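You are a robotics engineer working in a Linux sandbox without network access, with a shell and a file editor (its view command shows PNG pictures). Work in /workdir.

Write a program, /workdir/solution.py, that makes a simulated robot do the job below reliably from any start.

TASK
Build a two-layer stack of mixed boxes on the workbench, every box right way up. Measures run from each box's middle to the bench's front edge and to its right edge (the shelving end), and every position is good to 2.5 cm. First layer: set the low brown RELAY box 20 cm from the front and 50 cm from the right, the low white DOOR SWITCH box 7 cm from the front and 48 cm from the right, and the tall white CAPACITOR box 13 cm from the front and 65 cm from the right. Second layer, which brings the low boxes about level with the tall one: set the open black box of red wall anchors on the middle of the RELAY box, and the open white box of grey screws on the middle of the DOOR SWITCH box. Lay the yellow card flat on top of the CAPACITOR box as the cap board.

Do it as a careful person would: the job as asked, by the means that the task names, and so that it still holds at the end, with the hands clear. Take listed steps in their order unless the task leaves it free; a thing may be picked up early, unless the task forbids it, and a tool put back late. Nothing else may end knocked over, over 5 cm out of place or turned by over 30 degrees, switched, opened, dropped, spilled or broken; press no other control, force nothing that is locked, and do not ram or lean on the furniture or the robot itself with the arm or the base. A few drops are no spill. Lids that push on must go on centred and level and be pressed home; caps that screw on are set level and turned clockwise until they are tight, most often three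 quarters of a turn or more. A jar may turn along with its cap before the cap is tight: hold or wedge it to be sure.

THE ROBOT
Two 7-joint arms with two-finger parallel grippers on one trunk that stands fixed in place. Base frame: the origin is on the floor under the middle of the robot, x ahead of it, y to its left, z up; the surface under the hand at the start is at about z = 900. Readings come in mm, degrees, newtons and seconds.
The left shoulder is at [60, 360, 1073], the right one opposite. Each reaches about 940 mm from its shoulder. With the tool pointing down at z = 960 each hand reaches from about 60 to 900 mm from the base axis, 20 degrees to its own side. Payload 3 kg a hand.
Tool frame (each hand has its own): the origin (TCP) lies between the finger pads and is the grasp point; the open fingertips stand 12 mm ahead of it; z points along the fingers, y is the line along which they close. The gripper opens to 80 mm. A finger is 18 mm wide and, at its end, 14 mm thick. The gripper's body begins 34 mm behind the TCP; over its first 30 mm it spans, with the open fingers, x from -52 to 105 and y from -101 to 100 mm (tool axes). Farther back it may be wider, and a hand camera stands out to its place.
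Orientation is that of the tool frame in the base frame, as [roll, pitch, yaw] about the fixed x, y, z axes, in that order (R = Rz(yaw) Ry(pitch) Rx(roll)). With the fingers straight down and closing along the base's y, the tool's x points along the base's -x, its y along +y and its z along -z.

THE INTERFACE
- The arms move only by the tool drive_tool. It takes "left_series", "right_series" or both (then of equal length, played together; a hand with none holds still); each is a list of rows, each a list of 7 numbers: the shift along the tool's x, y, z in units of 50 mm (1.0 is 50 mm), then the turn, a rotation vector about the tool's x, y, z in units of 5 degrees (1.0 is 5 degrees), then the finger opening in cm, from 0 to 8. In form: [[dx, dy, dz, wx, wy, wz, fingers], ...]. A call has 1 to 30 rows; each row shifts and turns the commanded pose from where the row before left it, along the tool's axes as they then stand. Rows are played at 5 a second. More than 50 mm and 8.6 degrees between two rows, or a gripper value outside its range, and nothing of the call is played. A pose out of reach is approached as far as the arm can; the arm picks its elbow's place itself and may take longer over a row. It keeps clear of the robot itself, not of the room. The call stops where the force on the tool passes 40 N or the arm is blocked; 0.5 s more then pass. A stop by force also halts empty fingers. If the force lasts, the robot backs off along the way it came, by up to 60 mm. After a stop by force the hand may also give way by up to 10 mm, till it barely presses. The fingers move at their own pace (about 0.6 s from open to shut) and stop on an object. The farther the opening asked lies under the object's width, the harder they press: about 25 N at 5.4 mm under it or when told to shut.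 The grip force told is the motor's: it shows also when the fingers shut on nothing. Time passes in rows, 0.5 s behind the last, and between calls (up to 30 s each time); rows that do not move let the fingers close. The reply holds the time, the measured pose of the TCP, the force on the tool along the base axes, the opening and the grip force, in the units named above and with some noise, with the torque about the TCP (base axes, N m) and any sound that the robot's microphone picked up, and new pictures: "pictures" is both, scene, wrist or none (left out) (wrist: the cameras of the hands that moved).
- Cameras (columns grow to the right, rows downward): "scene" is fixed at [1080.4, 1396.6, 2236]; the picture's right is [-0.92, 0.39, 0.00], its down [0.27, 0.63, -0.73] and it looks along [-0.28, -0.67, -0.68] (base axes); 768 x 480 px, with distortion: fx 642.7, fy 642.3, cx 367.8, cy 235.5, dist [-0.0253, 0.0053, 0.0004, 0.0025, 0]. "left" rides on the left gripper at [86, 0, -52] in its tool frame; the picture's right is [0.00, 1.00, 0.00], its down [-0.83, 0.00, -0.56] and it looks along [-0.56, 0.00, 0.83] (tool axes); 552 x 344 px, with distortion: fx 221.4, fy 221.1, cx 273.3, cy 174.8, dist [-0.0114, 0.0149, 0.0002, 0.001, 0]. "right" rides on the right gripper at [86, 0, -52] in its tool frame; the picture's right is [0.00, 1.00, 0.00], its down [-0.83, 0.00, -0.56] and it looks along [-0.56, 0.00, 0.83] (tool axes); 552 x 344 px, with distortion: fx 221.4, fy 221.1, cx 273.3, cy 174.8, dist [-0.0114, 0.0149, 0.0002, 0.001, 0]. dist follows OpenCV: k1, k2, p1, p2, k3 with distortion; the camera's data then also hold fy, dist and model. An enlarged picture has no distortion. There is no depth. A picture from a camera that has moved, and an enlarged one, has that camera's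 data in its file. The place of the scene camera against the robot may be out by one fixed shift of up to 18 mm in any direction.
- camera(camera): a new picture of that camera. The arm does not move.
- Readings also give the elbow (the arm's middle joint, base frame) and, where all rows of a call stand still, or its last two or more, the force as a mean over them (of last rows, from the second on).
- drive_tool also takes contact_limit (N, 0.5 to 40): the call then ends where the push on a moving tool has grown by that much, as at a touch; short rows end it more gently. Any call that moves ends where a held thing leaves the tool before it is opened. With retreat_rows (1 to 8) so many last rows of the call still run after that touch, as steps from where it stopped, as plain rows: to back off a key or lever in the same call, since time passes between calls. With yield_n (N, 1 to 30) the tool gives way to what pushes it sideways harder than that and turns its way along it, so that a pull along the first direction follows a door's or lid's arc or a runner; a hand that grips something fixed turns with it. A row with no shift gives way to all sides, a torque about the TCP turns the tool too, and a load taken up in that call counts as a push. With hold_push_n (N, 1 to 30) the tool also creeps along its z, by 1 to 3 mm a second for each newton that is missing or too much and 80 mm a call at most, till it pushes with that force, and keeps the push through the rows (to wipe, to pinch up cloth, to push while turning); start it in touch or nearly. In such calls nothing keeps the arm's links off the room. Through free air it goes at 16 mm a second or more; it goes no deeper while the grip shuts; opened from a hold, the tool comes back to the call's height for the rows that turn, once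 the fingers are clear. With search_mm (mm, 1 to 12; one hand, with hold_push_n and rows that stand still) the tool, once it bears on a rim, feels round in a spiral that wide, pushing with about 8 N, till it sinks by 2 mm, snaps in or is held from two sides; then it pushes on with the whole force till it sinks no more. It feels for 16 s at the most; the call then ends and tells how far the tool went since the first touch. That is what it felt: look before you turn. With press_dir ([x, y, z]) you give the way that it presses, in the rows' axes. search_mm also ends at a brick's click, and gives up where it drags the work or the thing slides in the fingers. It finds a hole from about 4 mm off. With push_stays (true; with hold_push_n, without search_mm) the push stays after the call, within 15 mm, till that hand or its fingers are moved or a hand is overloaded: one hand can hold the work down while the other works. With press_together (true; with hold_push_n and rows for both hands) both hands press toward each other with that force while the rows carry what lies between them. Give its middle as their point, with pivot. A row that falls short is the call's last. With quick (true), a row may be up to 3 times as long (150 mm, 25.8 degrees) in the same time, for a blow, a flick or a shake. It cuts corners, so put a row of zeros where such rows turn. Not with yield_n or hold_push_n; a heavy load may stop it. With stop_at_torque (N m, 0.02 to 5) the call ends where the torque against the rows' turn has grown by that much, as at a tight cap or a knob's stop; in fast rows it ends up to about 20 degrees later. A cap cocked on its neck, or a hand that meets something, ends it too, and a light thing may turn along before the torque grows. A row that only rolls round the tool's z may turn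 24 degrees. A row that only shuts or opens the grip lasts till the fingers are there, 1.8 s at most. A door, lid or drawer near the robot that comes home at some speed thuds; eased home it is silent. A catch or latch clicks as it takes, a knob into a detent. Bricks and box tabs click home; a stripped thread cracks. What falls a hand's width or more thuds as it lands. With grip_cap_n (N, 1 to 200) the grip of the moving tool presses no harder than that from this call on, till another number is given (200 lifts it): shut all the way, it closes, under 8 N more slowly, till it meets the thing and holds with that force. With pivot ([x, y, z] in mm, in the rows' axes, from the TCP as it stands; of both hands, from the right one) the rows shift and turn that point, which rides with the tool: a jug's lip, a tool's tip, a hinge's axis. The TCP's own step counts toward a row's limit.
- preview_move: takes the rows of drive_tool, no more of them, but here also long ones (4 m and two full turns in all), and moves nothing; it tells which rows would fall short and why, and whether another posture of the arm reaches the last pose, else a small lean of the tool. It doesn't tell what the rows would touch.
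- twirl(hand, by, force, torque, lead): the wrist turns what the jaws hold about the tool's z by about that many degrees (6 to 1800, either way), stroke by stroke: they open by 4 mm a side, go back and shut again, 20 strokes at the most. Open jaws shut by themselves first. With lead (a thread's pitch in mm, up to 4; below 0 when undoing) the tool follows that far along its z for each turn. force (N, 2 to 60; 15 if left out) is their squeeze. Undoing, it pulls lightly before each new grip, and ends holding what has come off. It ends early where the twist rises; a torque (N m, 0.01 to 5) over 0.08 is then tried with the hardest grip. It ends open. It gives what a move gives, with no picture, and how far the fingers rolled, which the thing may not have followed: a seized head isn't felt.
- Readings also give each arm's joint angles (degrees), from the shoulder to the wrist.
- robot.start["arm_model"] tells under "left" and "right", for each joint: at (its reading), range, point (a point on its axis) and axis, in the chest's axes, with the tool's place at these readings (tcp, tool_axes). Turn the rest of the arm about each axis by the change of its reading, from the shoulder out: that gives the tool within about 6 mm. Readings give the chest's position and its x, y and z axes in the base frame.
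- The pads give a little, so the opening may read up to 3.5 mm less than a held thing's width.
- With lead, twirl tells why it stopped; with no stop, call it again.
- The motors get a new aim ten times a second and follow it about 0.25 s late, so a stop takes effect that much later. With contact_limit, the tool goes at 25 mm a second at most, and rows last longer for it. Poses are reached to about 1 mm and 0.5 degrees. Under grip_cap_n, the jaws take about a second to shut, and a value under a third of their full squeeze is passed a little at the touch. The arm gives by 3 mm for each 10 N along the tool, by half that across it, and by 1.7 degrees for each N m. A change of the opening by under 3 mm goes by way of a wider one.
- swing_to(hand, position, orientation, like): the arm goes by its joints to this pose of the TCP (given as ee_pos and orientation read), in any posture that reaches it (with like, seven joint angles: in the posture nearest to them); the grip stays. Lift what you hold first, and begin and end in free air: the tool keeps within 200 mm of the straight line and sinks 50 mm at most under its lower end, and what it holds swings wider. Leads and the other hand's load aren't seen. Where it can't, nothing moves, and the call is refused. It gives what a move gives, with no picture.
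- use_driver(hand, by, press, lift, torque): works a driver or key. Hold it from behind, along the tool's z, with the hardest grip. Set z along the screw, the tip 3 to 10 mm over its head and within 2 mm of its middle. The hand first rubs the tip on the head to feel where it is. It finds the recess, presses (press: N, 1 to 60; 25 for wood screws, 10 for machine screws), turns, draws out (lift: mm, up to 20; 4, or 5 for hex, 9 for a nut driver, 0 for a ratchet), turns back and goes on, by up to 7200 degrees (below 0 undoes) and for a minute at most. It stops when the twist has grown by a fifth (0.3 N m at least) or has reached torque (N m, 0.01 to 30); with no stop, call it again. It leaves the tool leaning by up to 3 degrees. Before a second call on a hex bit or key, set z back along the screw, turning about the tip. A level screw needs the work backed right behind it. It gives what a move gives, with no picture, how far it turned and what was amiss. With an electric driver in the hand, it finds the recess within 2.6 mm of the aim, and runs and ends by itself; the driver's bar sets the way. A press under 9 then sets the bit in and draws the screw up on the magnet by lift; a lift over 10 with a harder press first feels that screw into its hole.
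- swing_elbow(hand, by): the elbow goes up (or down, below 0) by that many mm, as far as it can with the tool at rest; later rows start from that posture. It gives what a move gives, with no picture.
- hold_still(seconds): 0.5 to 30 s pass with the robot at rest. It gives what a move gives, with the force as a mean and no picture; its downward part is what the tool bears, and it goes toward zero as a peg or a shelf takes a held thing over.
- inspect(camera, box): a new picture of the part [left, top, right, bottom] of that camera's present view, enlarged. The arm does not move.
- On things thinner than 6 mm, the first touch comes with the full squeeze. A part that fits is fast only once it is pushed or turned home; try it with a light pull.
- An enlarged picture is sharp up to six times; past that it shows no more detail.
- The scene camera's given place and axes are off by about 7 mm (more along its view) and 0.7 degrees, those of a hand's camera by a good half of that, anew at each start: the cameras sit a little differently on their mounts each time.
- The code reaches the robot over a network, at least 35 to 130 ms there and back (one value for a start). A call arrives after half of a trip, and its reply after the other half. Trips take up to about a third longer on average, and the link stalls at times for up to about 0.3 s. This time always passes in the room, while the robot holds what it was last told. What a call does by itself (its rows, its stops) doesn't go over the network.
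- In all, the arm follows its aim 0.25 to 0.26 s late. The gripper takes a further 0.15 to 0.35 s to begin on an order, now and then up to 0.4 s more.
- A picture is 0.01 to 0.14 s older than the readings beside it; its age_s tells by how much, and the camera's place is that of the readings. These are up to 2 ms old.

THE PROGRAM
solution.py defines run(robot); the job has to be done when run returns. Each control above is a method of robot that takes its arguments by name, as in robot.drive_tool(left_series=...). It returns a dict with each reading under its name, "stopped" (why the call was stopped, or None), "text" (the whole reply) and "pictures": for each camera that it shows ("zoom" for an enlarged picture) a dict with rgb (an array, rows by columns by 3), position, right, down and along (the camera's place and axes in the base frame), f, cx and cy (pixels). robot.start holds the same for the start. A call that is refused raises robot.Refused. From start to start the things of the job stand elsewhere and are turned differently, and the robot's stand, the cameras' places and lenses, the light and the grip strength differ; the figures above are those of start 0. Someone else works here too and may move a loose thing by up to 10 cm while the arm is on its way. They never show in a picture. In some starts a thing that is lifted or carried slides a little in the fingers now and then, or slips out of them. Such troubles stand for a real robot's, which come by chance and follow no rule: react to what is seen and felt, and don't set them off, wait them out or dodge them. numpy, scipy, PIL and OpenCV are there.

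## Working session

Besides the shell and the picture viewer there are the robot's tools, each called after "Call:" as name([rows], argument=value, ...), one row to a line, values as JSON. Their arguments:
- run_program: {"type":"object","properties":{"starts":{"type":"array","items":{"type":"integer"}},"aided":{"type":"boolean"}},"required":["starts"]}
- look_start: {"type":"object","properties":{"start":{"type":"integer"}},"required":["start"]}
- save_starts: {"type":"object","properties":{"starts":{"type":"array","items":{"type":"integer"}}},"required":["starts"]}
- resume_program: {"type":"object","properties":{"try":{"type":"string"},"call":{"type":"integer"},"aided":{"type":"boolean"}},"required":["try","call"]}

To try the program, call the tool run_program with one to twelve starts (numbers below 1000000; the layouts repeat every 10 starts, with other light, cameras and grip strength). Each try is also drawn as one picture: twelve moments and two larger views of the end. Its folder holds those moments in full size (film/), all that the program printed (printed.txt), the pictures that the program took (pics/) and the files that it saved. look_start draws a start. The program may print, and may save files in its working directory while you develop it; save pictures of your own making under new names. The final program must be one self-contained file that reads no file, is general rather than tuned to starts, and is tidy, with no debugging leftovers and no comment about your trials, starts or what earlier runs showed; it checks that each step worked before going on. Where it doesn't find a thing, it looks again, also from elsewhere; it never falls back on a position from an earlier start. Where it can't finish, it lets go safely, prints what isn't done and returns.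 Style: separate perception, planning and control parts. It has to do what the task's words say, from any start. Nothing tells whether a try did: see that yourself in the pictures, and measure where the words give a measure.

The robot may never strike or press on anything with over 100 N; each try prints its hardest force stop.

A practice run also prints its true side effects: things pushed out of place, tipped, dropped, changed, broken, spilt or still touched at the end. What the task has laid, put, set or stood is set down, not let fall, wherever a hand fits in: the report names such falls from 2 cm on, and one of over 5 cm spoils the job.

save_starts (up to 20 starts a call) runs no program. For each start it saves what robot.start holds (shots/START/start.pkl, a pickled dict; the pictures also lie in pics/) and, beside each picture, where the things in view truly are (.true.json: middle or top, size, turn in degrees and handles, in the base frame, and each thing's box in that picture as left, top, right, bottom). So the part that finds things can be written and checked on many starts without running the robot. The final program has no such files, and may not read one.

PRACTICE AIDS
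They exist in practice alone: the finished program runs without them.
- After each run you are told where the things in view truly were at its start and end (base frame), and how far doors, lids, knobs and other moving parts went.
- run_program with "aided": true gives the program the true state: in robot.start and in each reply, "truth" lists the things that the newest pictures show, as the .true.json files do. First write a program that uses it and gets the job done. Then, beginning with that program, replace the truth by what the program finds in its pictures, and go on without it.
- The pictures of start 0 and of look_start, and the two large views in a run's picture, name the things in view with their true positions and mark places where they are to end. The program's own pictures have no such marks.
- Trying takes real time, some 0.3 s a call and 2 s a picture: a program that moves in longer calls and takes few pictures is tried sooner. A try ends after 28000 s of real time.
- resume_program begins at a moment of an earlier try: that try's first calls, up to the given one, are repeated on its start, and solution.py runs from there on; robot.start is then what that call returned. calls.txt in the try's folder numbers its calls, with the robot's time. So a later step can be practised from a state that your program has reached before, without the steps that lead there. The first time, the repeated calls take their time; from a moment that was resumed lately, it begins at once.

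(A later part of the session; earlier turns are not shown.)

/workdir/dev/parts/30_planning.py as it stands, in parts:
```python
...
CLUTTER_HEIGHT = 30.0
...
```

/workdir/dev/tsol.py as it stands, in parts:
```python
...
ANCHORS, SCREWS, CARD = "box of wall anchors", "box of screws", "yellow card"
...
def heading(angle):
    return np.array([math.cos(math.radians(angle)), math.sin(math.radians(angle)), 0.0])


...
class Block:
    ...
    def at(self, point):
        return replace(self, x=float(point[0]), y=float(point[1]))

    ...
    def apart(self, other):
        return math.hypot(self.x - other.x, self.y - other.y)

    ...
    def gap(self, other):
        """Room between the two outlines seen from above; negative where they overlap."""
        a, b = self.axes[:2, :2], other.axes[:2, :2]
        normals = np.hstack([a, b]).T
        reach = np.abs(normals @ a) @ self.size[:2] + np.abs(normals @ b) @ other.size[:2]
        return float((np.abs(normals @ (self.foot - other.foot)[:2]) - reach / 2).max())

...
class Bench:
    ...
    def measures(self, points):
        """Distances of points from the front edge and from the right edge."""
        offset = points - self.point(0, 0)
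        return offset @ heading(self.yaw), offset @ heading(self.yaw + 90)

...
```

```bash
cd /workdir/dev && cat parts/30_planning.py
```

```text
# ======================================================================================
# Planning
# ======================================================================================

SHOULDERS = {"left": np.array([60.0, 360.0, 1073.0]), "right": np.array([60.0, -360.0, 1073.0])}
WRIST_BEHIND, WRIST_ASIDE, ARM_LENGTH = 207.0, 88.0, 700.0
FULL_OPENING = 80.0
FINGERTIP = 12.0
CLUTTER_HEIGHT = 30.0
TRAVEL_HEIGHT = 200.0
STAND_OFF = 16.0
GRIP_DEPTH = 24.0
SET_DOWN_HEIGHT = 15.0

# The shelving, the microwave and its handle, as distances from the bench's front edge,
# right edge and top.
FURNITURE = (
    ((-900, 900), (-400, -15), (-900, 1100)),
    ((482, 900), (775, 1310), (0, 320)),
    ((436, 490), (895, 950), (45, 270)),
)


def shell(xs, ys, zs, step=11.0):
    """Points over the surface of a cuboid."""
    ranges = [np.linspace(a, b, 2 + int(abs(b - a) / step)) for a, b in (xs, ys, zs)]
    points = lattice(*ranges)
    return points[((points == points.min(0)) | (points == points.max(0))).any(1)]


def rings(radius, zs):
    return np.array([radius * heading(a) + z * UP for a in range(0, 360, 15) for z in zs])


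# The palm, the block on its back, the camera and the wrist, in the tool frame.
HAND_BODY = np.vstack([
    shell((-20, 20), (-101, 100), (-98, -34), 15),
    shell((-52, -26), (-15, 15), (-85, -38)),
    shell((68, 107), (-15, 15), (-75, -36)),
    rings(88, (-108, -145)),
    rings(65, (-180, -230)),
])


def finger_points(opening, side):
    inner = opening / 2
    points = np.vstack([shell((-9, 9), (inner, inner + 14), (-10, FINGERTIP), 5),
                        shell((-10, 10), (inner + 8, inner + 26), (-34, -16), 7)])
    return points * [1, side, 1]


def hand_points(opening):
    return np.vstack([finger_points(opening, 1), finger_points(opening, -1), HAND_BODY])


def wrist_of(pose):
    return pose[:3] - WRIST_BEHIND * axes_of(pose)[:, 2]


def in_reach(hand, pose):
    along = axes_of(pose)[:, 2]
    arm = wrist_of(pose) - SHOULDERS[hand]
    stretch = math.hypot(np.linalg.norm(np.cross(arm, along)) - WRIST_ASIDE, arm @ along)
    return stretch <= ARM_LENGTH and SPIN_RANGE[hand][0] <= pose[3] <= SPIN_RANGE[hand][1]


def overhead(hand, pose, z):
    """The pose raised to z, and drawn toward the shoulder if the arm is too short up there."""
    pose = at_height(pose, max(z, pose[2]))
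    inward = (SHOULDERS[hand] - pose[:3]) * [1, 1, 0]
    for part in np.linspace(0, 0.2, 21):
        if in_reach(hand, shifted(pose, part * inward)):
            return shifted(pose, part * inward)
    return pose


def goal_of(name, scene):
    """Where a thing belongs, turned as little as can be from how it stands."""
    thing = scene.things[name]
    if name in FIRST_LAYER:
        front, right, yaw = FIRST_LAYER[name]
        x, y, z = scene.bench.point(*np.add((front, right), ELBOW_ROOM[name]))
        yaw += scene.bench.yaw
    else:
        base = scene.things[SECOND_LAYER[name]]
        x, y, z, yaw = base.x, base.y, base.top, base.yaw
    return Block(x, y, z, thing.yaw + wrap(yaw - thing.yaw, 180), thing.size)


@dataclass
class Contact:
    """One hand with both fingertips against a side of a box."""

    hand: str
    outward: float
    way_in: list
    start: np.ndarray
    end: np.ndarray


@dataclass
class Slide:
    name: str
    start: Block
    end: Block
    opening: float
    contacts: list


@dataclass
class Transfer:
    name: str
    start: Block
    end: Block
    hand: str
    way_in: list
    pick: np.ndarray
    carry: list


class Planner:
    """Finds moves that are within reach and keep clear of everything in a scene."""

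    def __init__(self, scene):
        self.scene = scene
        self.bench = scene.bench
        self.furniture = [self.bench.block(*span) for span in FURNITURE]

    def obstacles(self, name):
        """All that stands still while a thing moves; what lies on the thing goes with it."""
        moving = self.scene.things[name]
        return self.furniture + [
            block for other, block in self.scene.things.items()
            if other != name and not (block.z > moving.top - 5 and block.gap(moving) < 0)]

    @staticmethod
    def is_clear(points, poses, obstacles, margin):
        """Whether tool points keep the margin from the obstacles all along a way."""
        cloud = [points @ axes_of(poses[0]).T + poses[0][:3]]
        for a, b in zip(poses, poses[1:]):
            count = 1 + int((np.linalg.norm((b - a)[:3]) + 2 * np.linalg.norm((b - a)[3:])) / 18)
            cloud += [points @ axes_of(p).T + p[:3] for p in np.linspace(a, b, count + 1)[1:]]
        cloud = np.vstack(cloud)
        return all(block.distance(cloud[cloud[:, 2] < block.top + margin]).min(initial=margin)
                   >= margin for block in obstacles)

    def way_in(self, hand, pose, hover_z):
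        """From the travel height to a hover straight above a pose."""
        hover = at_height(pose, hover_z)
        return [overhead(hand, hover, self.bench.z + TRAVEL_HEIGHT), hover]

    # Sliding the closed boxes.

    def slides(self, name, goal):
        """Yields first legs of routes that bring a box to the goal, the best first."""
        box = self.scene.things[name]
        for margin in (9.0, 3.0):
            for route in self.routes(box, goal):
                legs = list(zip([box] + route, route))
                if all(self.is_open(name, a, b) for a, b in legs) and \
                        all(any(self.leg_slides(name, a, b, margin)) for a, b in legs[1:]):
                    yield from itertools.islice(self.leg_slides(name, *legs[0], margin), 4)

    def routes(self, box, goal):
        """The straight way, then ways round one corner, then round two."""
        if abs(goal.yaw - box.yaw) > 45:
            yield [replace(box, yaw=box.yaw + math.copysign(40, goal.yaw - box.yaw))]
            return
        yield [goal]
        ahead, aside = goal.to_local(box.foot)[:2]
        vias = [[(ahead, 0)], [(0, aside)]]
        for detour in (30, -30, 60, -60, 100, -100):
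            vias += [[(detour, aside), (detour, 0)], [(ahead, detour), (0, detour)]]
        for via in vias:
            route = [box]
            for place in [goal.at(goal.to_base([*point, 0])) for point in via] + [goal]:
                if place.apart(route[-1]) > 5:
                    route.append(place)
            if len(route) > 1:
                yield route[1:]

    def is_open(self, name, start, end):
        """Whether a box can slide this way, on the bench and touching nothing new."""
        others = [b for b in self.obstacles(name) if b.z < start.top and b.top > start.z]
        least = [min(2.0, start.gap(block) - 1.0) for block in others]
        return self.bench.measures(end.foot)[0] > 45 and all(
            stage.gap(block) >= room
            for stage in stages(start, end, 10) for block, room in zip(others, least))

    def leg_slides(self, name, start, end, margin):
        yield from self.squeezes(name, start, end, margin)
        yield from self.pushes(name, start, end, margin)

    def squeezes(self, name, start, end, margin):
        """Ways to slide a box between both hands."""
        left = 90 + wrap(start.yaw - 90, 90)
        for grip in self.grips(start):
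            found = [list(itertools.islice(
                self.contacts(name, hand, side, start, end, grip, (20, 28, 12, 36, 0), margin), 3))
                for hand, side in zip(HANDS, (left, left + 180))]
            for a, b in itertools.product(*found):
                if self.hands_fit(a.start, b.start, grip[0]):
                    yield Slide(name, start, end, grip[0], [a, b])
                    break

    def pushes(self, name, start, end, margin):
        """Ways to push a box straight ahead of one hand."""
        way = end.foot - start.foot
        behind = math.degrees(math.atan2(-way[1], -way[0]))
        side = behind + wrap(start.yaw - behind, 90)
        if start.apart(end) < 4 or abs(end.yaw - start.yaw) > 20 or \
                start.apart(end) * abs(math.sin(math.radians(side - behind))) > 6 + start.apart(end) / 10:
            return
        touch = start.foot + 60 * heading(side)
        for grip in self.grips(start, pushing=True):
            for hand in sorted(HANDS, key=lambda h: np.linalg.norm(touch - SHOULDERS[h])):
                leans = (10, 20, 0, 30, -12, -22)
                for contact in self.contacts(name, hand, side, start, end, grip, leans, margin):
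                    yield Slide(name, start, end, grip[0], [contact])
                    break

    @staticmethod
    def grips(box, pushing=False):
        """Opening, offset along the side, height of the fingertips and pitch; the best first."""
        top = box.size[2]
        best = min(top - 18, 65 if pushing else 85)
        heights = {best, top - 12, top - 25, max(best - 20, CLUTTER_HEIGHT + 8)}
        offsets = (0,) if pushing else (0, -15, 15, -30, 30, -42, 42)
        return sorted(itertools.product((70, 40, 16), offsets, heights, (0, 10, 20, 32)),
                      key=lambda g: (70 - g[0]) / 2 + abs(g[1]) + abs(g[2] - best) / 2 + g[3])

    def contacts(self, name, hand, side, start, end, grip, leans, margin):
        """Yields ways for a hand to bear on the side of a box that faces a heading."""
        opening, offset, height, pitch = grip
        across = abs(wrap(side - start.yaw, 180)) > 45
        depth, length = start.size[1::-1] if across else start.size[:2]
        if abs(offset) + opening / 2 + 18 > length / 2:
            return
        outward, along = heading(side), heading(side + 90)
        along = along * math.copysign(1, along @ (start.foot - SHOULDERS[hand]))
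        fingers = [finger_points(opening, 1), finger_points(opening, -1)]
        for camera_side, lean in itertools.product((180, 0), leans):
            axes = (turn(np.cross(along, UP), pitch) @ turn(np.cross(UP, outward), lean)
                    @ turn(UP, side + camera_side) @ FINGERS_DOWN)
            z = height - FINGERTIP * axes[2, 2]
            turned = [points @ axes.T + z * UP for points in fingers]
            tips = [points[:, 2].min() for points in turned]
            if max(tips) > start.size[2] - 9 or min(tips) < CLUTTER_HEIGHT:
                continue
            bearing = np.vstack(turned)
            bearing = bearing[bearing[:, 2] < start.size[2]]
            out = depth / 2 - (bearing @ outward).min() - 1.0
            aside = offset - FINGERTIP * axes[:, 2] @ along
            first = pose_of(hand, start.foot + out * outward + aside * along + z * UP, axes)
            last = carried(first, start, end)
            before = shifted(first, STAND_OFF * outward)
            after = shifted(last, 8 * heading(side + end.yaw - start.yaw))
            way_in = self.way_in(hand, before, before[2] + start.size[2] - min(tips) + 35)
            way = [*way_in, before, first, last, after, shifted(after, 90 * UP)]
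            if all(in_reach(hand, pose) for pose in way[:-1]) and \
                    (HAND_BODY @ axes[2]).min() + z > CLUTTER_HEIGHT and \
                    self.is_clear(HAND_BODY, [first], [start], margin) and \
                    self.is_clear(hand_points(opening), way, self.obstacles(name), margin) and \
                    self.is_clear(hand_points(opening), way[:3], self.riders(name), margin):
                yield Contact(hand, side, way_in, first, last)

    def riders(self, name):
        """The thing itself and what lies on it."""
        standing = self.obstacles(name)
        return [block for block in self.scene.things.values() if block not in standing]

    @staticmethod
    def hands_fit(left, right, opening):
        a, b = (hand_points(opening)[::2] @ axes_of(p).T + p[:3] for p in (left, right))
        return np.linalg.norm(wrist_of(left) - wrist_of(right)) > 250 and \
            np.linalg.norm(a[:, None] - b[None], axis=2).min() > 40

    # Carrying the open boxes and the card.

    def transfers(self, name, goal):
        """Yields ways to grip a thing across its width and set it down at the goal."""
        thing = self.scene.things[name]
        points, obstacles = hand_points(FULL_OPENING), self.obstacles(name)
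        around = [block for block in obstacles if block.top > thing.z + 5]
        beside = [block for block in obstacles if block.top > goal.z + 5]
        grasps = self.grasps(name, goal)
        for margin, direct in ((8.0, False), (3.0, False), (3.0, True), (0.0, True)):
            for hand, pick, end in grasps:
                way_in = self.way_in(hand, pick, pick[2] + (45 if name == CARD else 65))
                place = carried(pick, thing, end)
                if not (in_reach(hand, way_in[1])
                        and all(end.gap(block) > margin for block in beside)
                        and self.is_clear(points, [*way_in, pick], around, margin)
                        and self.is_clear(HAND_BODY, [pick], [thing], margin)
                        and self.is_clear(points, [shifted(place, 80 * UP), place], beside, margin)):
                    continue
                for way in self.carry_ways(name, end, direct):
                    carry = [carried(pick, thing, block) for block in way]
                    if all(in_reach(hand, pose) for pose in carry) and \
                            all(stage.clearance(block) > 1.5 * margin for a, b in zip(way, way[1:])
                                for stage in stages(a, b, 12)[1:] for block in obstacles) and \
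                            self.is_clear(points, carry, obstacles, margin):
                        yield Transfer(name, thing, end, hand, way_in, pick, carry)
                        break

    def grasps(self, name, goal):
        """Hand, tool pose and resulting goal of all grips within reach, the best first."""
        thing = self.scene.things[name]
        leans = (0, 6, -6) if name == CARD else (0, 10, -10, 20, -20, 30, -30)
        ranked = []
        for hand, flip, lean, offset in itertools.product(HANDS, (0, 180), leans, (0, 10, -10, 20, -20)):
            axes = turn(heading(thing.yaw + 90), lean) @ turn(UP, thing.yaw + flip) @ FINGERS_DOWN
            height = max(0, thing.size[2] - GRIP_DEPTH) - (finger_points(0, 1) @ axes[2]).min()
            pick = pose_of(hand, thing.to_base([offset, 0, height]), axes)
            for twist in (0, 180, -180, 90, -90) if in_reach(hand, pick) else ():
                end = replace(goal, yaw=goal.yaw + twist)
                place = carried(pick, thing, end)
                crosswise = (40 if name == CARD else 8) if twist % 180 else 0
                cost = (abs(lean) + 1.5 * abs(offset) + crosswise
                        + (abs(pick[3]) + abs(place[3]) + abs(place[3] - pick[3])) / 30
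                        + np.linalg.norm(pick[:3] - SHOULDERS[hand]) / 10)
                if in_reach(hand, place):
                    ranked.append((cost, hand, pick, end))
        return [option[1:] for option in sorted(ranked, key=lambda option: option[0])]

    def carry_ways(self, name, end, direct):
        """Yields ways, as blocks, from the lift to just above the goal.

        A thing travels low over the bare bench, rises beside its support and crosses a single
        edge, so that it has little to fall on. A direct way leads straight over everything.
        """
        thing = self.scene.things[name]
        above = replace(end, z=end.z + SET_DOWN_HEIGHT)
        if direct or abs(thing.z - end.z) < 5:
            for z in max(thing.z, end.z) + np.array([SET_DOWN_HEIGHT, 45, 70, 95, 120]):
                yield [replace(thing, z=z), replace(end, z=z), above]
            return
        others = self.obstacles(name)
        landings = []
        for side in (0, 90, 180, 270) if name == CARD else (0, 180):
            for distance in range(60, 200, 5):
                landing = end.at(end.foot + distance * heading(end.yaw + side))
                if all(landing.gap(block) > 28 for block in others):
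                    if self.bench.measures(landing.foot)[0] > 50:
                        landings.append(landing)
                    break
        for landing in sorted(landings, key=thing.apart):
            for z in thing.z + np.array([CLUTTER_HEIGHT + 10, 60, 85]):
                yield [replace(thing, z=z), replace(landing, z=z), replace(landing, z=above.z), above]
```

```bash
cd /workdir/dev && cat parts/40_control.py parts/50_job.py
```

```text
# ======================================================================================
# Control
# ======================================================================================

PARKED = {"left": np.array([430.0, 400, 1230, 0, 0, 12]),
          "right": np.array([430.0, -330, 1230, 0, 0, 12])}
SQUEEZE = 13.0
SQUEEZE_GIVE = 0.42  # mm that an arm gives per N of squeeze


class Arms:
    """Drives the two tools from pose to pose and keeps the newest readings."""

    def __init__(self, robot):
        self.robot = robot
        self.reading = robot.start
        self.aim = {hand: self.pose(hand) for hand in HANDS}
        self.opening = {hand: FULL_OPENING for hand in HANDS}

    def pose(self, hand):
        axes = Rotation.from_euler("xyz", self.reading[hand + "_orientation"], degrees=True)
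        return pose_of(hand, self.reading[hand + "_ee_pos"], axes.as_matrix())

    def force(self, hand):
        return np.array(self.reading[hand + "_force"])

    def width(self, hand):
        return self.reading[hand + "_width"]

    def rows(self, hand, poses):
        """The rows that lead from the first of the poses through the others."""
        rows = []
        for a, b in zip(poses, poses[1:]):
            back = axes_of(a).T
            twist = Rotation.from_matrix(back @ axes_of(b)).as_rotvec(degrees=True)
            rows.append([*(back @ (b - a)[:3] / 50), *(twist / 5), self.opening[hand] / 10])
        return np.array(rows).tolist()

    def can_follow(self, ways):
        """Asks the robot whether its hands could follow these lists of poses together."""
        series = {}
        for hand, way in ways.items():
            poses = [self.aim[hand]]
            for index, pose in enumerate(way):
                poses += list(np.linspace(poses[-1], pose, 5 if index == 0 else 3)[1:])
            series[hand + "_series"] = self.rows(hand, poses)
        try:
            reply = self.robot.preview_move(**series)
        except self.robot.Refused:
            return False
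        return "fall short" not in reply["text"]

    def drive(self, targets, speed=200.0, touch=None):
        """Moves hands together in straight lines. Returns why they stopped early, or None."""
        changes = [pose - self.aim[hand] for hand, pose in targets.items()]
        count = 1 + int(max(max(5 * np.linalg.norm(change[:3]) / speed,
                                (abs(change[3]) + np.linalg.norm(change[4:])) / min(8, speed / 20))
                            for change in changes))
        ways = {hand: np.linspace(self.aim[hand], pose, count + 1) for hand, pose in targets.items()}
        guard = {} if touch is None else {"contact_limit": touch}
        for first in range(0, count, 30):
            parts = {hand: way[first:first + 31] for hand, way in ways.items()}
            self.reading = self.robot.drive_tool(
                **{hand + "_series": self.rows(hand, part) for hand, part in parts.items()}, **guard)
            stopped = self.reading["stopped"]
            for hand, part in parts.items():
                self.aim[hand] = self.pose(hand) if stopped else part[-1]
            if stopped:
                return stopped
        return None

    def move(self, targets, speed=200.0, touch=None):
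        """A move that is meant to touch nothing and to arrive."""
        stopped = self.drive(targets, speed, touch)
        if stopped:
            raise Trouble(stopped)
        for hand, pose in targets.items():
            if np.linalg.norm((self.pose(hand) - pose)[:3]) > 8:
                self.aim[hand] = self.pose(hand)
                raise Trouble(f"the {hand} hand fell short of its aim")

    def settle(self, hand, pose):
        """Moves to a pose nearby and works off what is left of the error."""
        self.move({hand: pose}, 100)
        for _ in range(3):
            error = pose - self.pose(hand)
            if np.linalg.norm(error[:2]) < 0.5 and abs(error[3]) < 0.4:
                break
            self.move({hand: self.aim[hand] + error * [0.8, 0.8, 0, 0.8, 0, 0]})
        return self.aim[hand] - pose

    def grip(self, hand, opening):
        self.opening[hand] = opening
        self.reading = self.robot.drive_tool(
            **{hand + "_series": self.rows(hand, [self.aim[hand]] * 4)})

    def pause(self, seconds=0.5):
        self.reading = self.robot.hold_still(seconds=seconds)

    def rise(self, z):
        """Takes the hands that are lower up to z."""
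        low = {hand: at_height(aim, z) for hand, aim in self.aim.items() if aim[2] < z - 5}
        if not low:
            return
        first = {hand: at_height(pose, min(z, self.aim[hand][2] + 70)) for hand, pose in low.items()}
        if not all(in_reach(hand, pose) for hand, pose in low.items()):
            self.drive(first, 150)
        self.drive({hand: overhead(hand, pose, z) for hand, pose in low.items()}, 150)


class Handler:
    """Carries out planned moves, and checks by touch and sight that they work."""

    def __init__(self, arms, eyes):
        self.arms = arms
        self.eyes = eyes

    def approach(self, ways_in):
        """Brings hands to their hovers, with an idle hand out of the way."""
        self.arms.move({**PARKED, **{hand: way[0] for hand, way in ways_in.items()}})
        self.arms.move({hand: way[1] for hand, way in ways_in.items()}, 150)

    def confirm(self, name, hands, expected, within):
        """Looks from close by whether a thing is still where the plan has it."""
        seen = self.eyes.close_look(name, hands, expected)
        if seen is None or seen.apart(expected) > within or \
                abs(wrap(seen.yaw - expected.yaw, 180)) > 6:
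            raise Trouble(f"the {name} is no longer where it was")
        return replace(seen, yaw=expected.yaw + wrap(seen.yaw - expected.yaw, 180))

    def slide(self, plan):
        arms = self.arms
        contacts = {contact.hand: contact for contact in plan.contacts}
        twist = plan.end.yaw - plan.start.yaw

        def starts(gap):
            return {h: shifted(c.start, gap * heading(c.outward)) for h, c in contacts.items()}

        arms.opening.update({hand: plan.opening for hand in contacts})
        self.approach({hand: contact.way_in for hand, contact in contacts.items()})
        self.confirm(plan.name, contacts, plan.start, 10)
        arms.move(starts(STAND_OFF), touch=5)
        self.confirm(plan.name, contacts, plan.start, 10)
        try:
            slack = self.clamp(plan, starts) if len(contacts) == 2 else 0.0
            for part in np.linspace(0, 1, 2 + int(abs(twist) / 8))[1:]:
                stage = plan.start.towards(plan.end, part)
                stopped = arms.drive({hand: carried(pose, plan.start, stage)
                                      for hand, pose in starts(slack).items()}, touch=18)
                if stopped:
                    raise Trouble(f"the {plan.name} met something on its way")
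        finally:
            back = {hand: heading(c.outward + twist) for hand, c in contacts.items()}
            arms.drive({hand: shifted(arms.aim[hand], back[hand] * (
                8 + SQUEEZE_GIVE * max(0, arms.force(hand) @ back[hand]))) for hand in contacts}, 40)

    def clamp(self, plan, starts):
        """Closes both hands on a box. Returns how far each now aims outside its side."""
        arms = self.arms
        outward = {contact.hand: heading(contact.outward) for contact in plan.contacts}
        slack = -2.0
        for _ in range(5):
            arms.drive(starts(slack), 25)
            arms.pause()
            squeeze = np.mean([arms.force(hand) @ outward[hand] for hand in HANDS])
            if abs(squeeze - SQUEEZE) < 3:
                return slack
            slack -= np.clip(SQUEEZE_GIVE * (SQUEEZE - squeeze), -4, 4)
            if not -14 < slack < 6:
                break
        raise Trouble(f"the {plan.name} is not squarely between the hands")

    def transfer(self, plan):
        arms, hand, name = self.arms, plan.hand, plan.name
        arms.opening[hand] = FULL_OPENING
        self.approach({hand: plan.way_in})
        seen = self.confirm(name, [hand], plan.start, 12)
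        pick = self.take(plan, seen)
        try:
            arms.move({hand: at_height(pick, plan.carry[0][2])}, 120)
            for pose in plan.carry[1:]:
                self.check_hold(name, hand)
                if np.linalg.norm(pose - arms.aim[hand]) > 1:
                    arms.move({hand: pose}, 220)
            self.check_hold(name, hand)
            self.eyes.close_look(name, [hand], plan.end)
            self.set_down(hand, plan.carry[-1][2] - SET_DOWN_HEIGHT)
        except Trouble:
            if self.holds(name, hand):
                self.put_back(hand, pick, plan.carry[0][2])
            raise
        finally:
            arms.grip(hand, FULL_OPENING)
            arms.drive({hand: shifted(arms.aim[hand], 45 * UP)}, 80)

    def take(self, plan, seen):
        """Lowers the open fingers round a thing and closes them on it. Returns the grip's pose."""
        arms, hand, name = self.arms, plan.hand, plan.name
        flat = name == CARD
        pick = carried(plan.pick, plan.start, replace(seen, z=plan.start.z))
        bias = arms.settle(hand, shifted(pick, (12 if flat else 36) * UP))
        self.confirm(name, [hand], seen, 6)
        if flat:
            arms.drive({hand: shifted(pick + bias, -3 * UP)}, 15, touch=3)
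        else:
            arms.move({hand: pick + bias}, touch=4)
        self.confirm(name, [hand], seen, 10)
        arms.grip(hand, SIZES[name][1] - (8 if flat else 16))
        if not self.holds(name, hand):
            arms.grip(hand, FULL_OPENING)
            raise Trouble(f"the fingers missed the {name}")
        return pick

    def holds(self, name, hand):
        return self.arms.width(hand) > self.arms.opening[hand] + 2.5

    def check_hold(self, name, hand):
        if not self.holds(name, hand):
            raise Trouble(f"the {name} slipped out of the fingers")

    def set_down(self, hand, z):
        """Lowers a held thing until it stands; one that hangs askew is pressed level."""
        arms = self.arms
        for touch in (4, 9):
            if not arms.drive({hand: at_height(arms.aim[hand], z - 10)}, 20, touch):
                raise Trouble("nothing was there to set it down on")
            if arms.pose(hand)[2] < z + 2.5:
                break

    def put_back(self, hand, pick, carry_z):
        """Returns a held thing to where it was taken from, if the way is still free."""
        arms = self.arms
        for pose in (at_height(arms.aim[hand], carry_z), at_height(pick, carry_z)):
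            arms.drive({hand: pose}, 80)
        arms.drive({hand: at_height(arms.aim[hand], pick[2] - 10)}, 20, touch=4)


# ======================================================================================
# The order of work
# ======================================================================================

AIM_WITHIN = 11.0
TRIES_PER_THING = 7


def error_of(name, scene):
    """How far a thing is from where the task wants it; infinite if it isn't on its support."""
    if name not in scene.things or SECOND_LAYER.get(name, name) not in scene.things:
        return math.inf
    thing, goal = scene.things[name], goal_of(name, scene)
    if name in FIRST_LAYER:
        goal = goal.at(scene.bench.point(*FIRST_LAYER[name][:2]))
    return thing.apart(goal) if abs(thing.z - goal.z) < 5 else math.inf


def needs_work(name, scene):
    error = error_of(name, scene)
    if name in FIRST_LAYER and error < math.inf:
        return error > AIM_WITHIN or abs(goal_of(name, scene).yaw - scene.things[name].yaw) > 6
    return error > AIM_WITHIN


class Builder:
    def __init__(self, robot):
        self.arms = Arms(robot)
        self.eyes = Eyes(robot, self.arms)
        self.handler = Handler(self.arms, self.eyes)
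        self.tries = dict.fromkeys(SIZES, 0)

    def build(self):
        """Works until all is in place or nothing more can be done. Returns the last scene."""
        scene = self.eyes.survey()
        while True:
            name = next((n for n in SIZES if needs_work(n, scene) and self.tries[n] < TRIES_PER_THING), None)
            if name is None:
                return scene
            self.tries[name] += 1
            try:
                self.work_on(name, scene)
            except Trouble as trouble:
                print(f"{name}: {trouble}")
            self.arms.rise(scene.bench.z + TRAVEL_HEIGHT)
            scene = self.eyes.survey()

    def work_on(self, name, scene):
        planner = Planner(scene)
        goal = goal_of(name, scene)
        if name in FIRST_LAYER:
            for plan in itertools.islice(planner.slides(name, goal), 12):
                if self.arms.can_follow({c.hand: [*c.way_in, c.start, c.end] for c in plan.contacts}):
                    return self.handler.slide(plan)
        else:
            for plan in itertools.islice(planner.transfers(name, goal), 12):
                if self.arms.can_follow({plan.hand: [*plan.way_in, plan.pick, *plan.carry]}):
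                    return self.handler.transfer(plan)
        raise Trouble("no way found")


def run(robot):
    builder = Builder(robot)
    scene = builder.build()
    print({name: round(error_of(name, scene), 1) for name in SIZES})
```

```bash
cd /workdir/dev && cat truth_eyes.py shim.py build.sh plan_test.py data.py mont.py ov.py
```

```text
SURVEY = (
    {"left": [500, 330, 1270, 0, 0, 2], "right": [500, -250, 1270, 0, 0, 2]},
    {"left": [670, 250, 1260, -90, 20, 0], "right": [670, -200, 1260, 90, -20, 0]},
    {"left": [700, 130, 1240, -170, 0, -22], "right": [540, -330, 1240, 45, 0, 0]},
)
def from_truth(truth):
    things={};bench=None
    for o in truth:
        if o['name']=='workbench front': bench=Bench(o['top'][0]-130,o['top'][1]-690,900.,0.)
        n={'box of wall anchors':ANCHORS,'box of wood screws':SCREWS,'index card':CARD}.get(o['name'])
        if o['name']=='parts box': n={150:RELAY,190:DOOR_SWITCH,165:CAPACITOR}.get(round(o['size'][0]))
        if n and o['foot_top_z'][0]<1030 and o['centre'][1]>-600 or n in SECOND_LAYER: things[n]=Block(o['centre'][0],o['centre'][1],o['foot_top_z'][0],o['yaw'],SIZES[n])
    return Scene(bench,things)
class Eyes:
    def __init__(s,robot,arms):
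        s.robot=robot;s.arms=arms;s.scene=from_truth(robot.start['truth']);s.flip=False
    def snap(s,hands):
        for h in hands:
            r=s.robot.camera(camera=h); s.scene.things.update(from_truth(r['truth']).things)
    def survey(s):
        s.k=getattr(s,'k',0)+1
        for st in (SURVEY if s.k%3==1 else SURVEY[1::-1]):
            s.arms.opening.update(left=80,right=80)
            s.arms.move({h:np.array(p,float) for h,p in st.items()}); s.snap(HANDS)
        return Scene(s.scene.bench,dict(s.scene.things))
    def close_look(s,name,hands,expected):
        s.snap(hands); return s.scene.things[name]

import pickle as _pk, time as _time, traceback as _tb
_log=open('log.txt','w')
def print(*a):
    _log.write('>> '+' '.join(map(str,a))+'\n'); _log.flush()
class _Spy:
    def __init__(s,robot):
        s._r=robot;s.start=robot.start;s.Refused=robot.Refused;s.n=0;s.last=robot.start;s.rec=[];s.seen={}
    def __getattr__(s,name):
        def call(**kw):
            r=getattr(s._r,name)(**kw);s.n+=1
            if 'left_ee_pos' in r: s.last=r
            line=f"{s.n} {name} t={s.last['clock']} "
            if name=='drive_tool':
                for h in HANDS:
                    if h+'_series' in kw: line+=f"{h[0]}[{len(kw[h+'_series'])}] {r[h+'_ee_pos']} {r[h+'_orientation']} F{r[h+'_force']} w{r[h+'_width']} "
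                line+=f"lim={kw.get('contact_limit','')} "+(r['stopped'] or '')[:110]
            if name=='hold_still': line+=f"{r['left_force']} {r['right_force']}"
            if name=='preview_move': line+=r['text'][:200]
            line+=''.join(' SOUND '+l for l in r['text'].split('\n') if 'sound' in l.lower() or 'heard' in l.lower())
            _log.write(line.replace(', ',',')+'\n')
            for o in r.get('truth') or []:
                if o['name'] in('parts box','box of wall anchors','box of wood screws','index card','steel parts dish') and o['centre'][1]>-600:
                    k=o['name']+str(o['size'][0]);v=(o['centre'],o['yaw'],o['tilt'])
                    if k not in s.seen or np.abs(np.subtract(s.seen[k][0],v[0])).max()>2 or abs(s.seen[k][1]-v[1])>2 or abs(s.seen[k][2]-v[2])>2:
                        _log.write(f"   TRUE {k} {v}\n");s.seen[k]=v
            _log.flush()
            for c,p in (r.get('pictures') or {}).items():
                s.rec.append(dict(n=s.n,cam=c,pic={k:(v if k!='rgb' else cv2.imencode('.png',v)[1]) for k,v in p.items()},truth=r.get('truth'),
                    read={k:v for k,v in s.last.items() if k.endswith(('ee_pos','orientation','width','angles'))}))
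            return r
        return call
_run=run
def run(robot):
    spy=_Spy(robot);t0=_time.time();c0=_time.process_time()
    try:
        if '_before' in globals(): _before(spy)
        _run(spy)
    except Exception:
        print(_tb.format_exc()); raise
    finally:
        print('real',round(_time.time()-t0),'cpu',round(_time.process_time()-c0)); _pk.dump(spy.rec,open('rec.pkl','wb'))
#!/bin/bash
# build.sh truth|dev|final [extra]
cd /workdir/dev
case $1 in
truth) cat parts/00* parts/10* parts/30* parts/40* truth_eyes.py parts/50* shim.py $2 > ../solution.py;;
dev) cat parts/*.py shim.py $2 > ../solution.py;;
final) cat parts/*.py > ../solution.py;;
esac
cat parts/*.py > /workdir/dev/sol.py
from tsol import *
import json,time
np.set_printoptions(precision=0,suppress=True)
for i in range(10):
    sc=from_truth(json.load(open(f'/workdir/shots/{i}/pics/000_scene.true.json'))['things'])
    for n in SIZES:
        t=time.time();pl=Planner(sc);g=goal_of(n,sc)
        if n in FIRST_LAYER:
            p=next(pl.slides(n,g),None)
            d=p and (p.opening,[(c.hand[0],c.start[2:]) for c in p.contacts],p.end==g)
        else:
            p=next(pl.transfers(n,g),None)
            d=p and (p.hand,p.pick[2:],[c[:4] for c in p.carry[1:]])
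            if p: g=p.end
        if (i in(0,3,8) and n in SECOND_LAYER) or not p or time.time()-t>2: print(i,n[:12],round(time.time()-t,2),str(d).replace('array','').replace(' ',''))
        sc.things[n]=g
import pickle,cv2,numpy as np
def load(d):
    r=pickle.load(open(d+'/rec.pkl','rb'))
    for x in r: x['pic']['rgb']=cv2.imdecode(x['pic']['rgb'],1)
    return r
def surveys(r):
    out=[];i=0
    hi=lambda x: x['cam'] in('left','right') and x['read'][x['cam']+'_ee_pos'][2]>1190
    while i+3<len(r):
        if all(hi(x) for x in r[i:i+4]): out.append(r[i:i+4]); i+=4
        else: i+=1
    return out
def sheet(ims,cols,sc=1,out='/tmp/m0.png'):
    ims=[cv2.resize(i,None,fx=sc,fy=sc,interpolation=cv2.INTER_AREA) for i in ims]
    h=max(i.shape[0] for i in ims);w=max(i.shape[1] for i in ims)
    M=np.zeros((h*-(-len(ims)//cols),w*cols,3),np.uint8)
    for k,i in enumerate(ims): M[h*(k//cols):h*(k//cols)+i.shape[0],w*(k%cols):w*(k%cols)+i.shape[1]]=i
    cv2.imwrite(out,M[...,::-1])
import sys
from PIL import Image
# mont.py out cols scale files...
out,cols,sc=sys.argv[1],int(sys.argv[2]),float(sys.argv[3])
ims=[Image.open(f).convert('RGB') for f in sys.argv[4:]]
ims=[i.resize((int(i.width*sc),int(i.height*sc)),Image.LANCZOS) for i in ims]
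w=max(i.width for i in ims);h=max(i.height for i in ims)
M=Image.new('RGB',(w*cols,h*((len(ims)+cols-1)//cols)))
for k,i in enumerate(ims): M.paste(i,(w*(k%cols),h*(k//cols)))
M.save(out)
import pickle,json,numpy as np,cv2,sys
def proj(p,P):
    R=np.array([p['right'],p['down'],p['along']]);c=(P-p['position'])@R.T
    x=c[:,0]/c[:,2];y=c[:,1]/c[:,2];r=x*x+y*y;k=p['dist'];s=1+k[0]*r+k[1]*r*r
    return np.stack([p['f']*(x*s+2*k[2]*x*y+k[3]*(r+2*x*x))+p['cx'],p['fy']*(y*s+k[2]*(r+2*y*y)+2*k[3]*x*y)+p['cy']],1),c[:,2]
boxes=[((488,900),(778,1300),(0,310)),((440,490),(895,925),(50,260)),((0,800),(-30,-15),(0,500))]
tiles=[]
for i,cam,crop in((5,'scene',(0,80,400,480)),(3,'scene',(368,80,768,480)),(6,'scene',(368,0,768,400)),(2,'scene',(0,0,400,400)),(4,'scene',(368,0,768,400)),(3,'scene',(0,80,400,480))):
    s=pickle.load(open(f'shots/{i}/start.pkl','rb'));p=s['pictures'][cam]
    t=[o for o in json.load(open(f'shots/{i}/pics/000_scene.true.json'))['things'] if o['name'].startswith('work')][0]['top']
    o=np.array([t[0]-130,t[1]-690,900]);im=p['rgb'].copy()
    for b in boxes:
        for ax in range(3):
            for a in (0,1):
                for c in (0,1):
                    P=np.zeros((30,3));r=[k for k in range(3) if k!=ax]
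                    P[:,ax]=np.linspace(*b[ax],30);P[:,r[0]]=b[r[0]][a];P[:,r[1]]=b[r[1]][c]
                    uv,z=proj(p,P+o);uv=uv[(z>50)&(abs(uv)<1200).all(1)]
                    if len(uv)>1: cv2.polylines(im,[uv.round().astype(np.int32)],False,(0,255,0),1)
    tiles.append(im[crop[1]:crop[3],crop[0]:crop[2]])
cv2.imwrite('/tmp/m0.png',np.vstack([np.hstack(tiles[:3]),np.hstack(tiles[3:])])[...,::-1])
```

```bash
cd /workdir/dev && python - <<'E'
p='parts/30_planning.py';s=open(p).read()
old=s[s.index("        landings = []\n"):]
new='''        landings = []
        for side, room in itertools.product((0, 90, 180, 270) if name == CARD else (0, 180), (28, 85)):
            row = (end.at(end.foot + far * heading(end.yaw + side)) for far in range(60, 260, 5))
            landing = next((b for b in row if all(b.gap(block) > room for block in others)), None)
            if landing and self.bench.measures(landing.foot)[0] > 50:
                landings.append((thing.apart(landing) + 2 * room, landing))
        for _, landing in sorted(landings, key=lambda ranked: ranked[0]):
            for z in thing.z + np.array([CLUTTER_HEIGHT + 10, 60, 85]):
                yield [replace(thing, z=z), replace(landing, z=z), replace(landing, z=above.z), above]
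'''
open(p,'w').write(s.replace(old,new))
E
cat parts/00* parts/10* parts/30* parts/40* truth_eyes.py parts/50* > tsol.py; python plan_test.py; ./build.sh truth
```

```text
0 box of wall  0.23 ('left',([942.,0.,-0.,-20.]),[([789.,-41.,982.,0.]),([789.,-41.,1027.,0.]),([644.,-41.,1027.,0.])])
0 box of screw 0.1 ('right',([940.,0.,0.,-0.]),[([509.,-241.,980.,90.]),([509.,-241.,1015.,90.]),([509.,-61.,1015.,90.])])
0 yellow card 0.12 ('left',([912.,1.,0.,-0.]),[([570.,298.,952.,0.]),([570.,298.,1037.,0.]),([570.,113.,1037.,0.])])
1 box of wall  3.32 ('left',([943.,-180.,-0.,-30.]),[([779.,-91.,983.,-180.]),([779.,-91.,1028.,-180.]),([634.,-91.,1028.,-180.])])
2 box of wall  3.07 ('left',([940.,0.,0.,-0.]),[([644.,-91.,1055.,-90.]),([644.,-91.,1025.,-90.])])
3 box of wall  0.46 ('left',([942.,0.,-0.,-20.]),[([789.,-41.,1027.,0.]),([789.,-41.,1027.,0.]),([644.,-41.,1027.,0.])])
3 box of screw 0.1 ('right',([940.,0.,0.,-0.]),[([509.,-241.,980.,90.]),([509.,-241.,1015.,90.]),([509.,-61.,1015.,90.])])
3 yellow card 0.14 ('left',([912.,-65.,0.,-0.]),[([570.,298.,952.,0.]),([570.,298.,1037.,0.]),([570.,113.,1037.,0.])])
8 box of wall  0.5 ('left',([942.,-180.,-0.,-20.]),[([694.,-141.,1057.,-180.]),([694.,-141.,1027.,-180.])])
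8 box of screw 0.1 ('right',([940.,0.,0.,-0.]),[([559.,-341.,980.,90.]),([559.,-341.,1015.,90.]),([559.,-161.,1015.,90.])])
8 yellow card 0.14 ('left',([912.,-80.,0.,-0.]),[([620.,198.,952.,-0.]),([620.,198.,1037.,-0.]),([620.,13.,1037.,-0.])])
```

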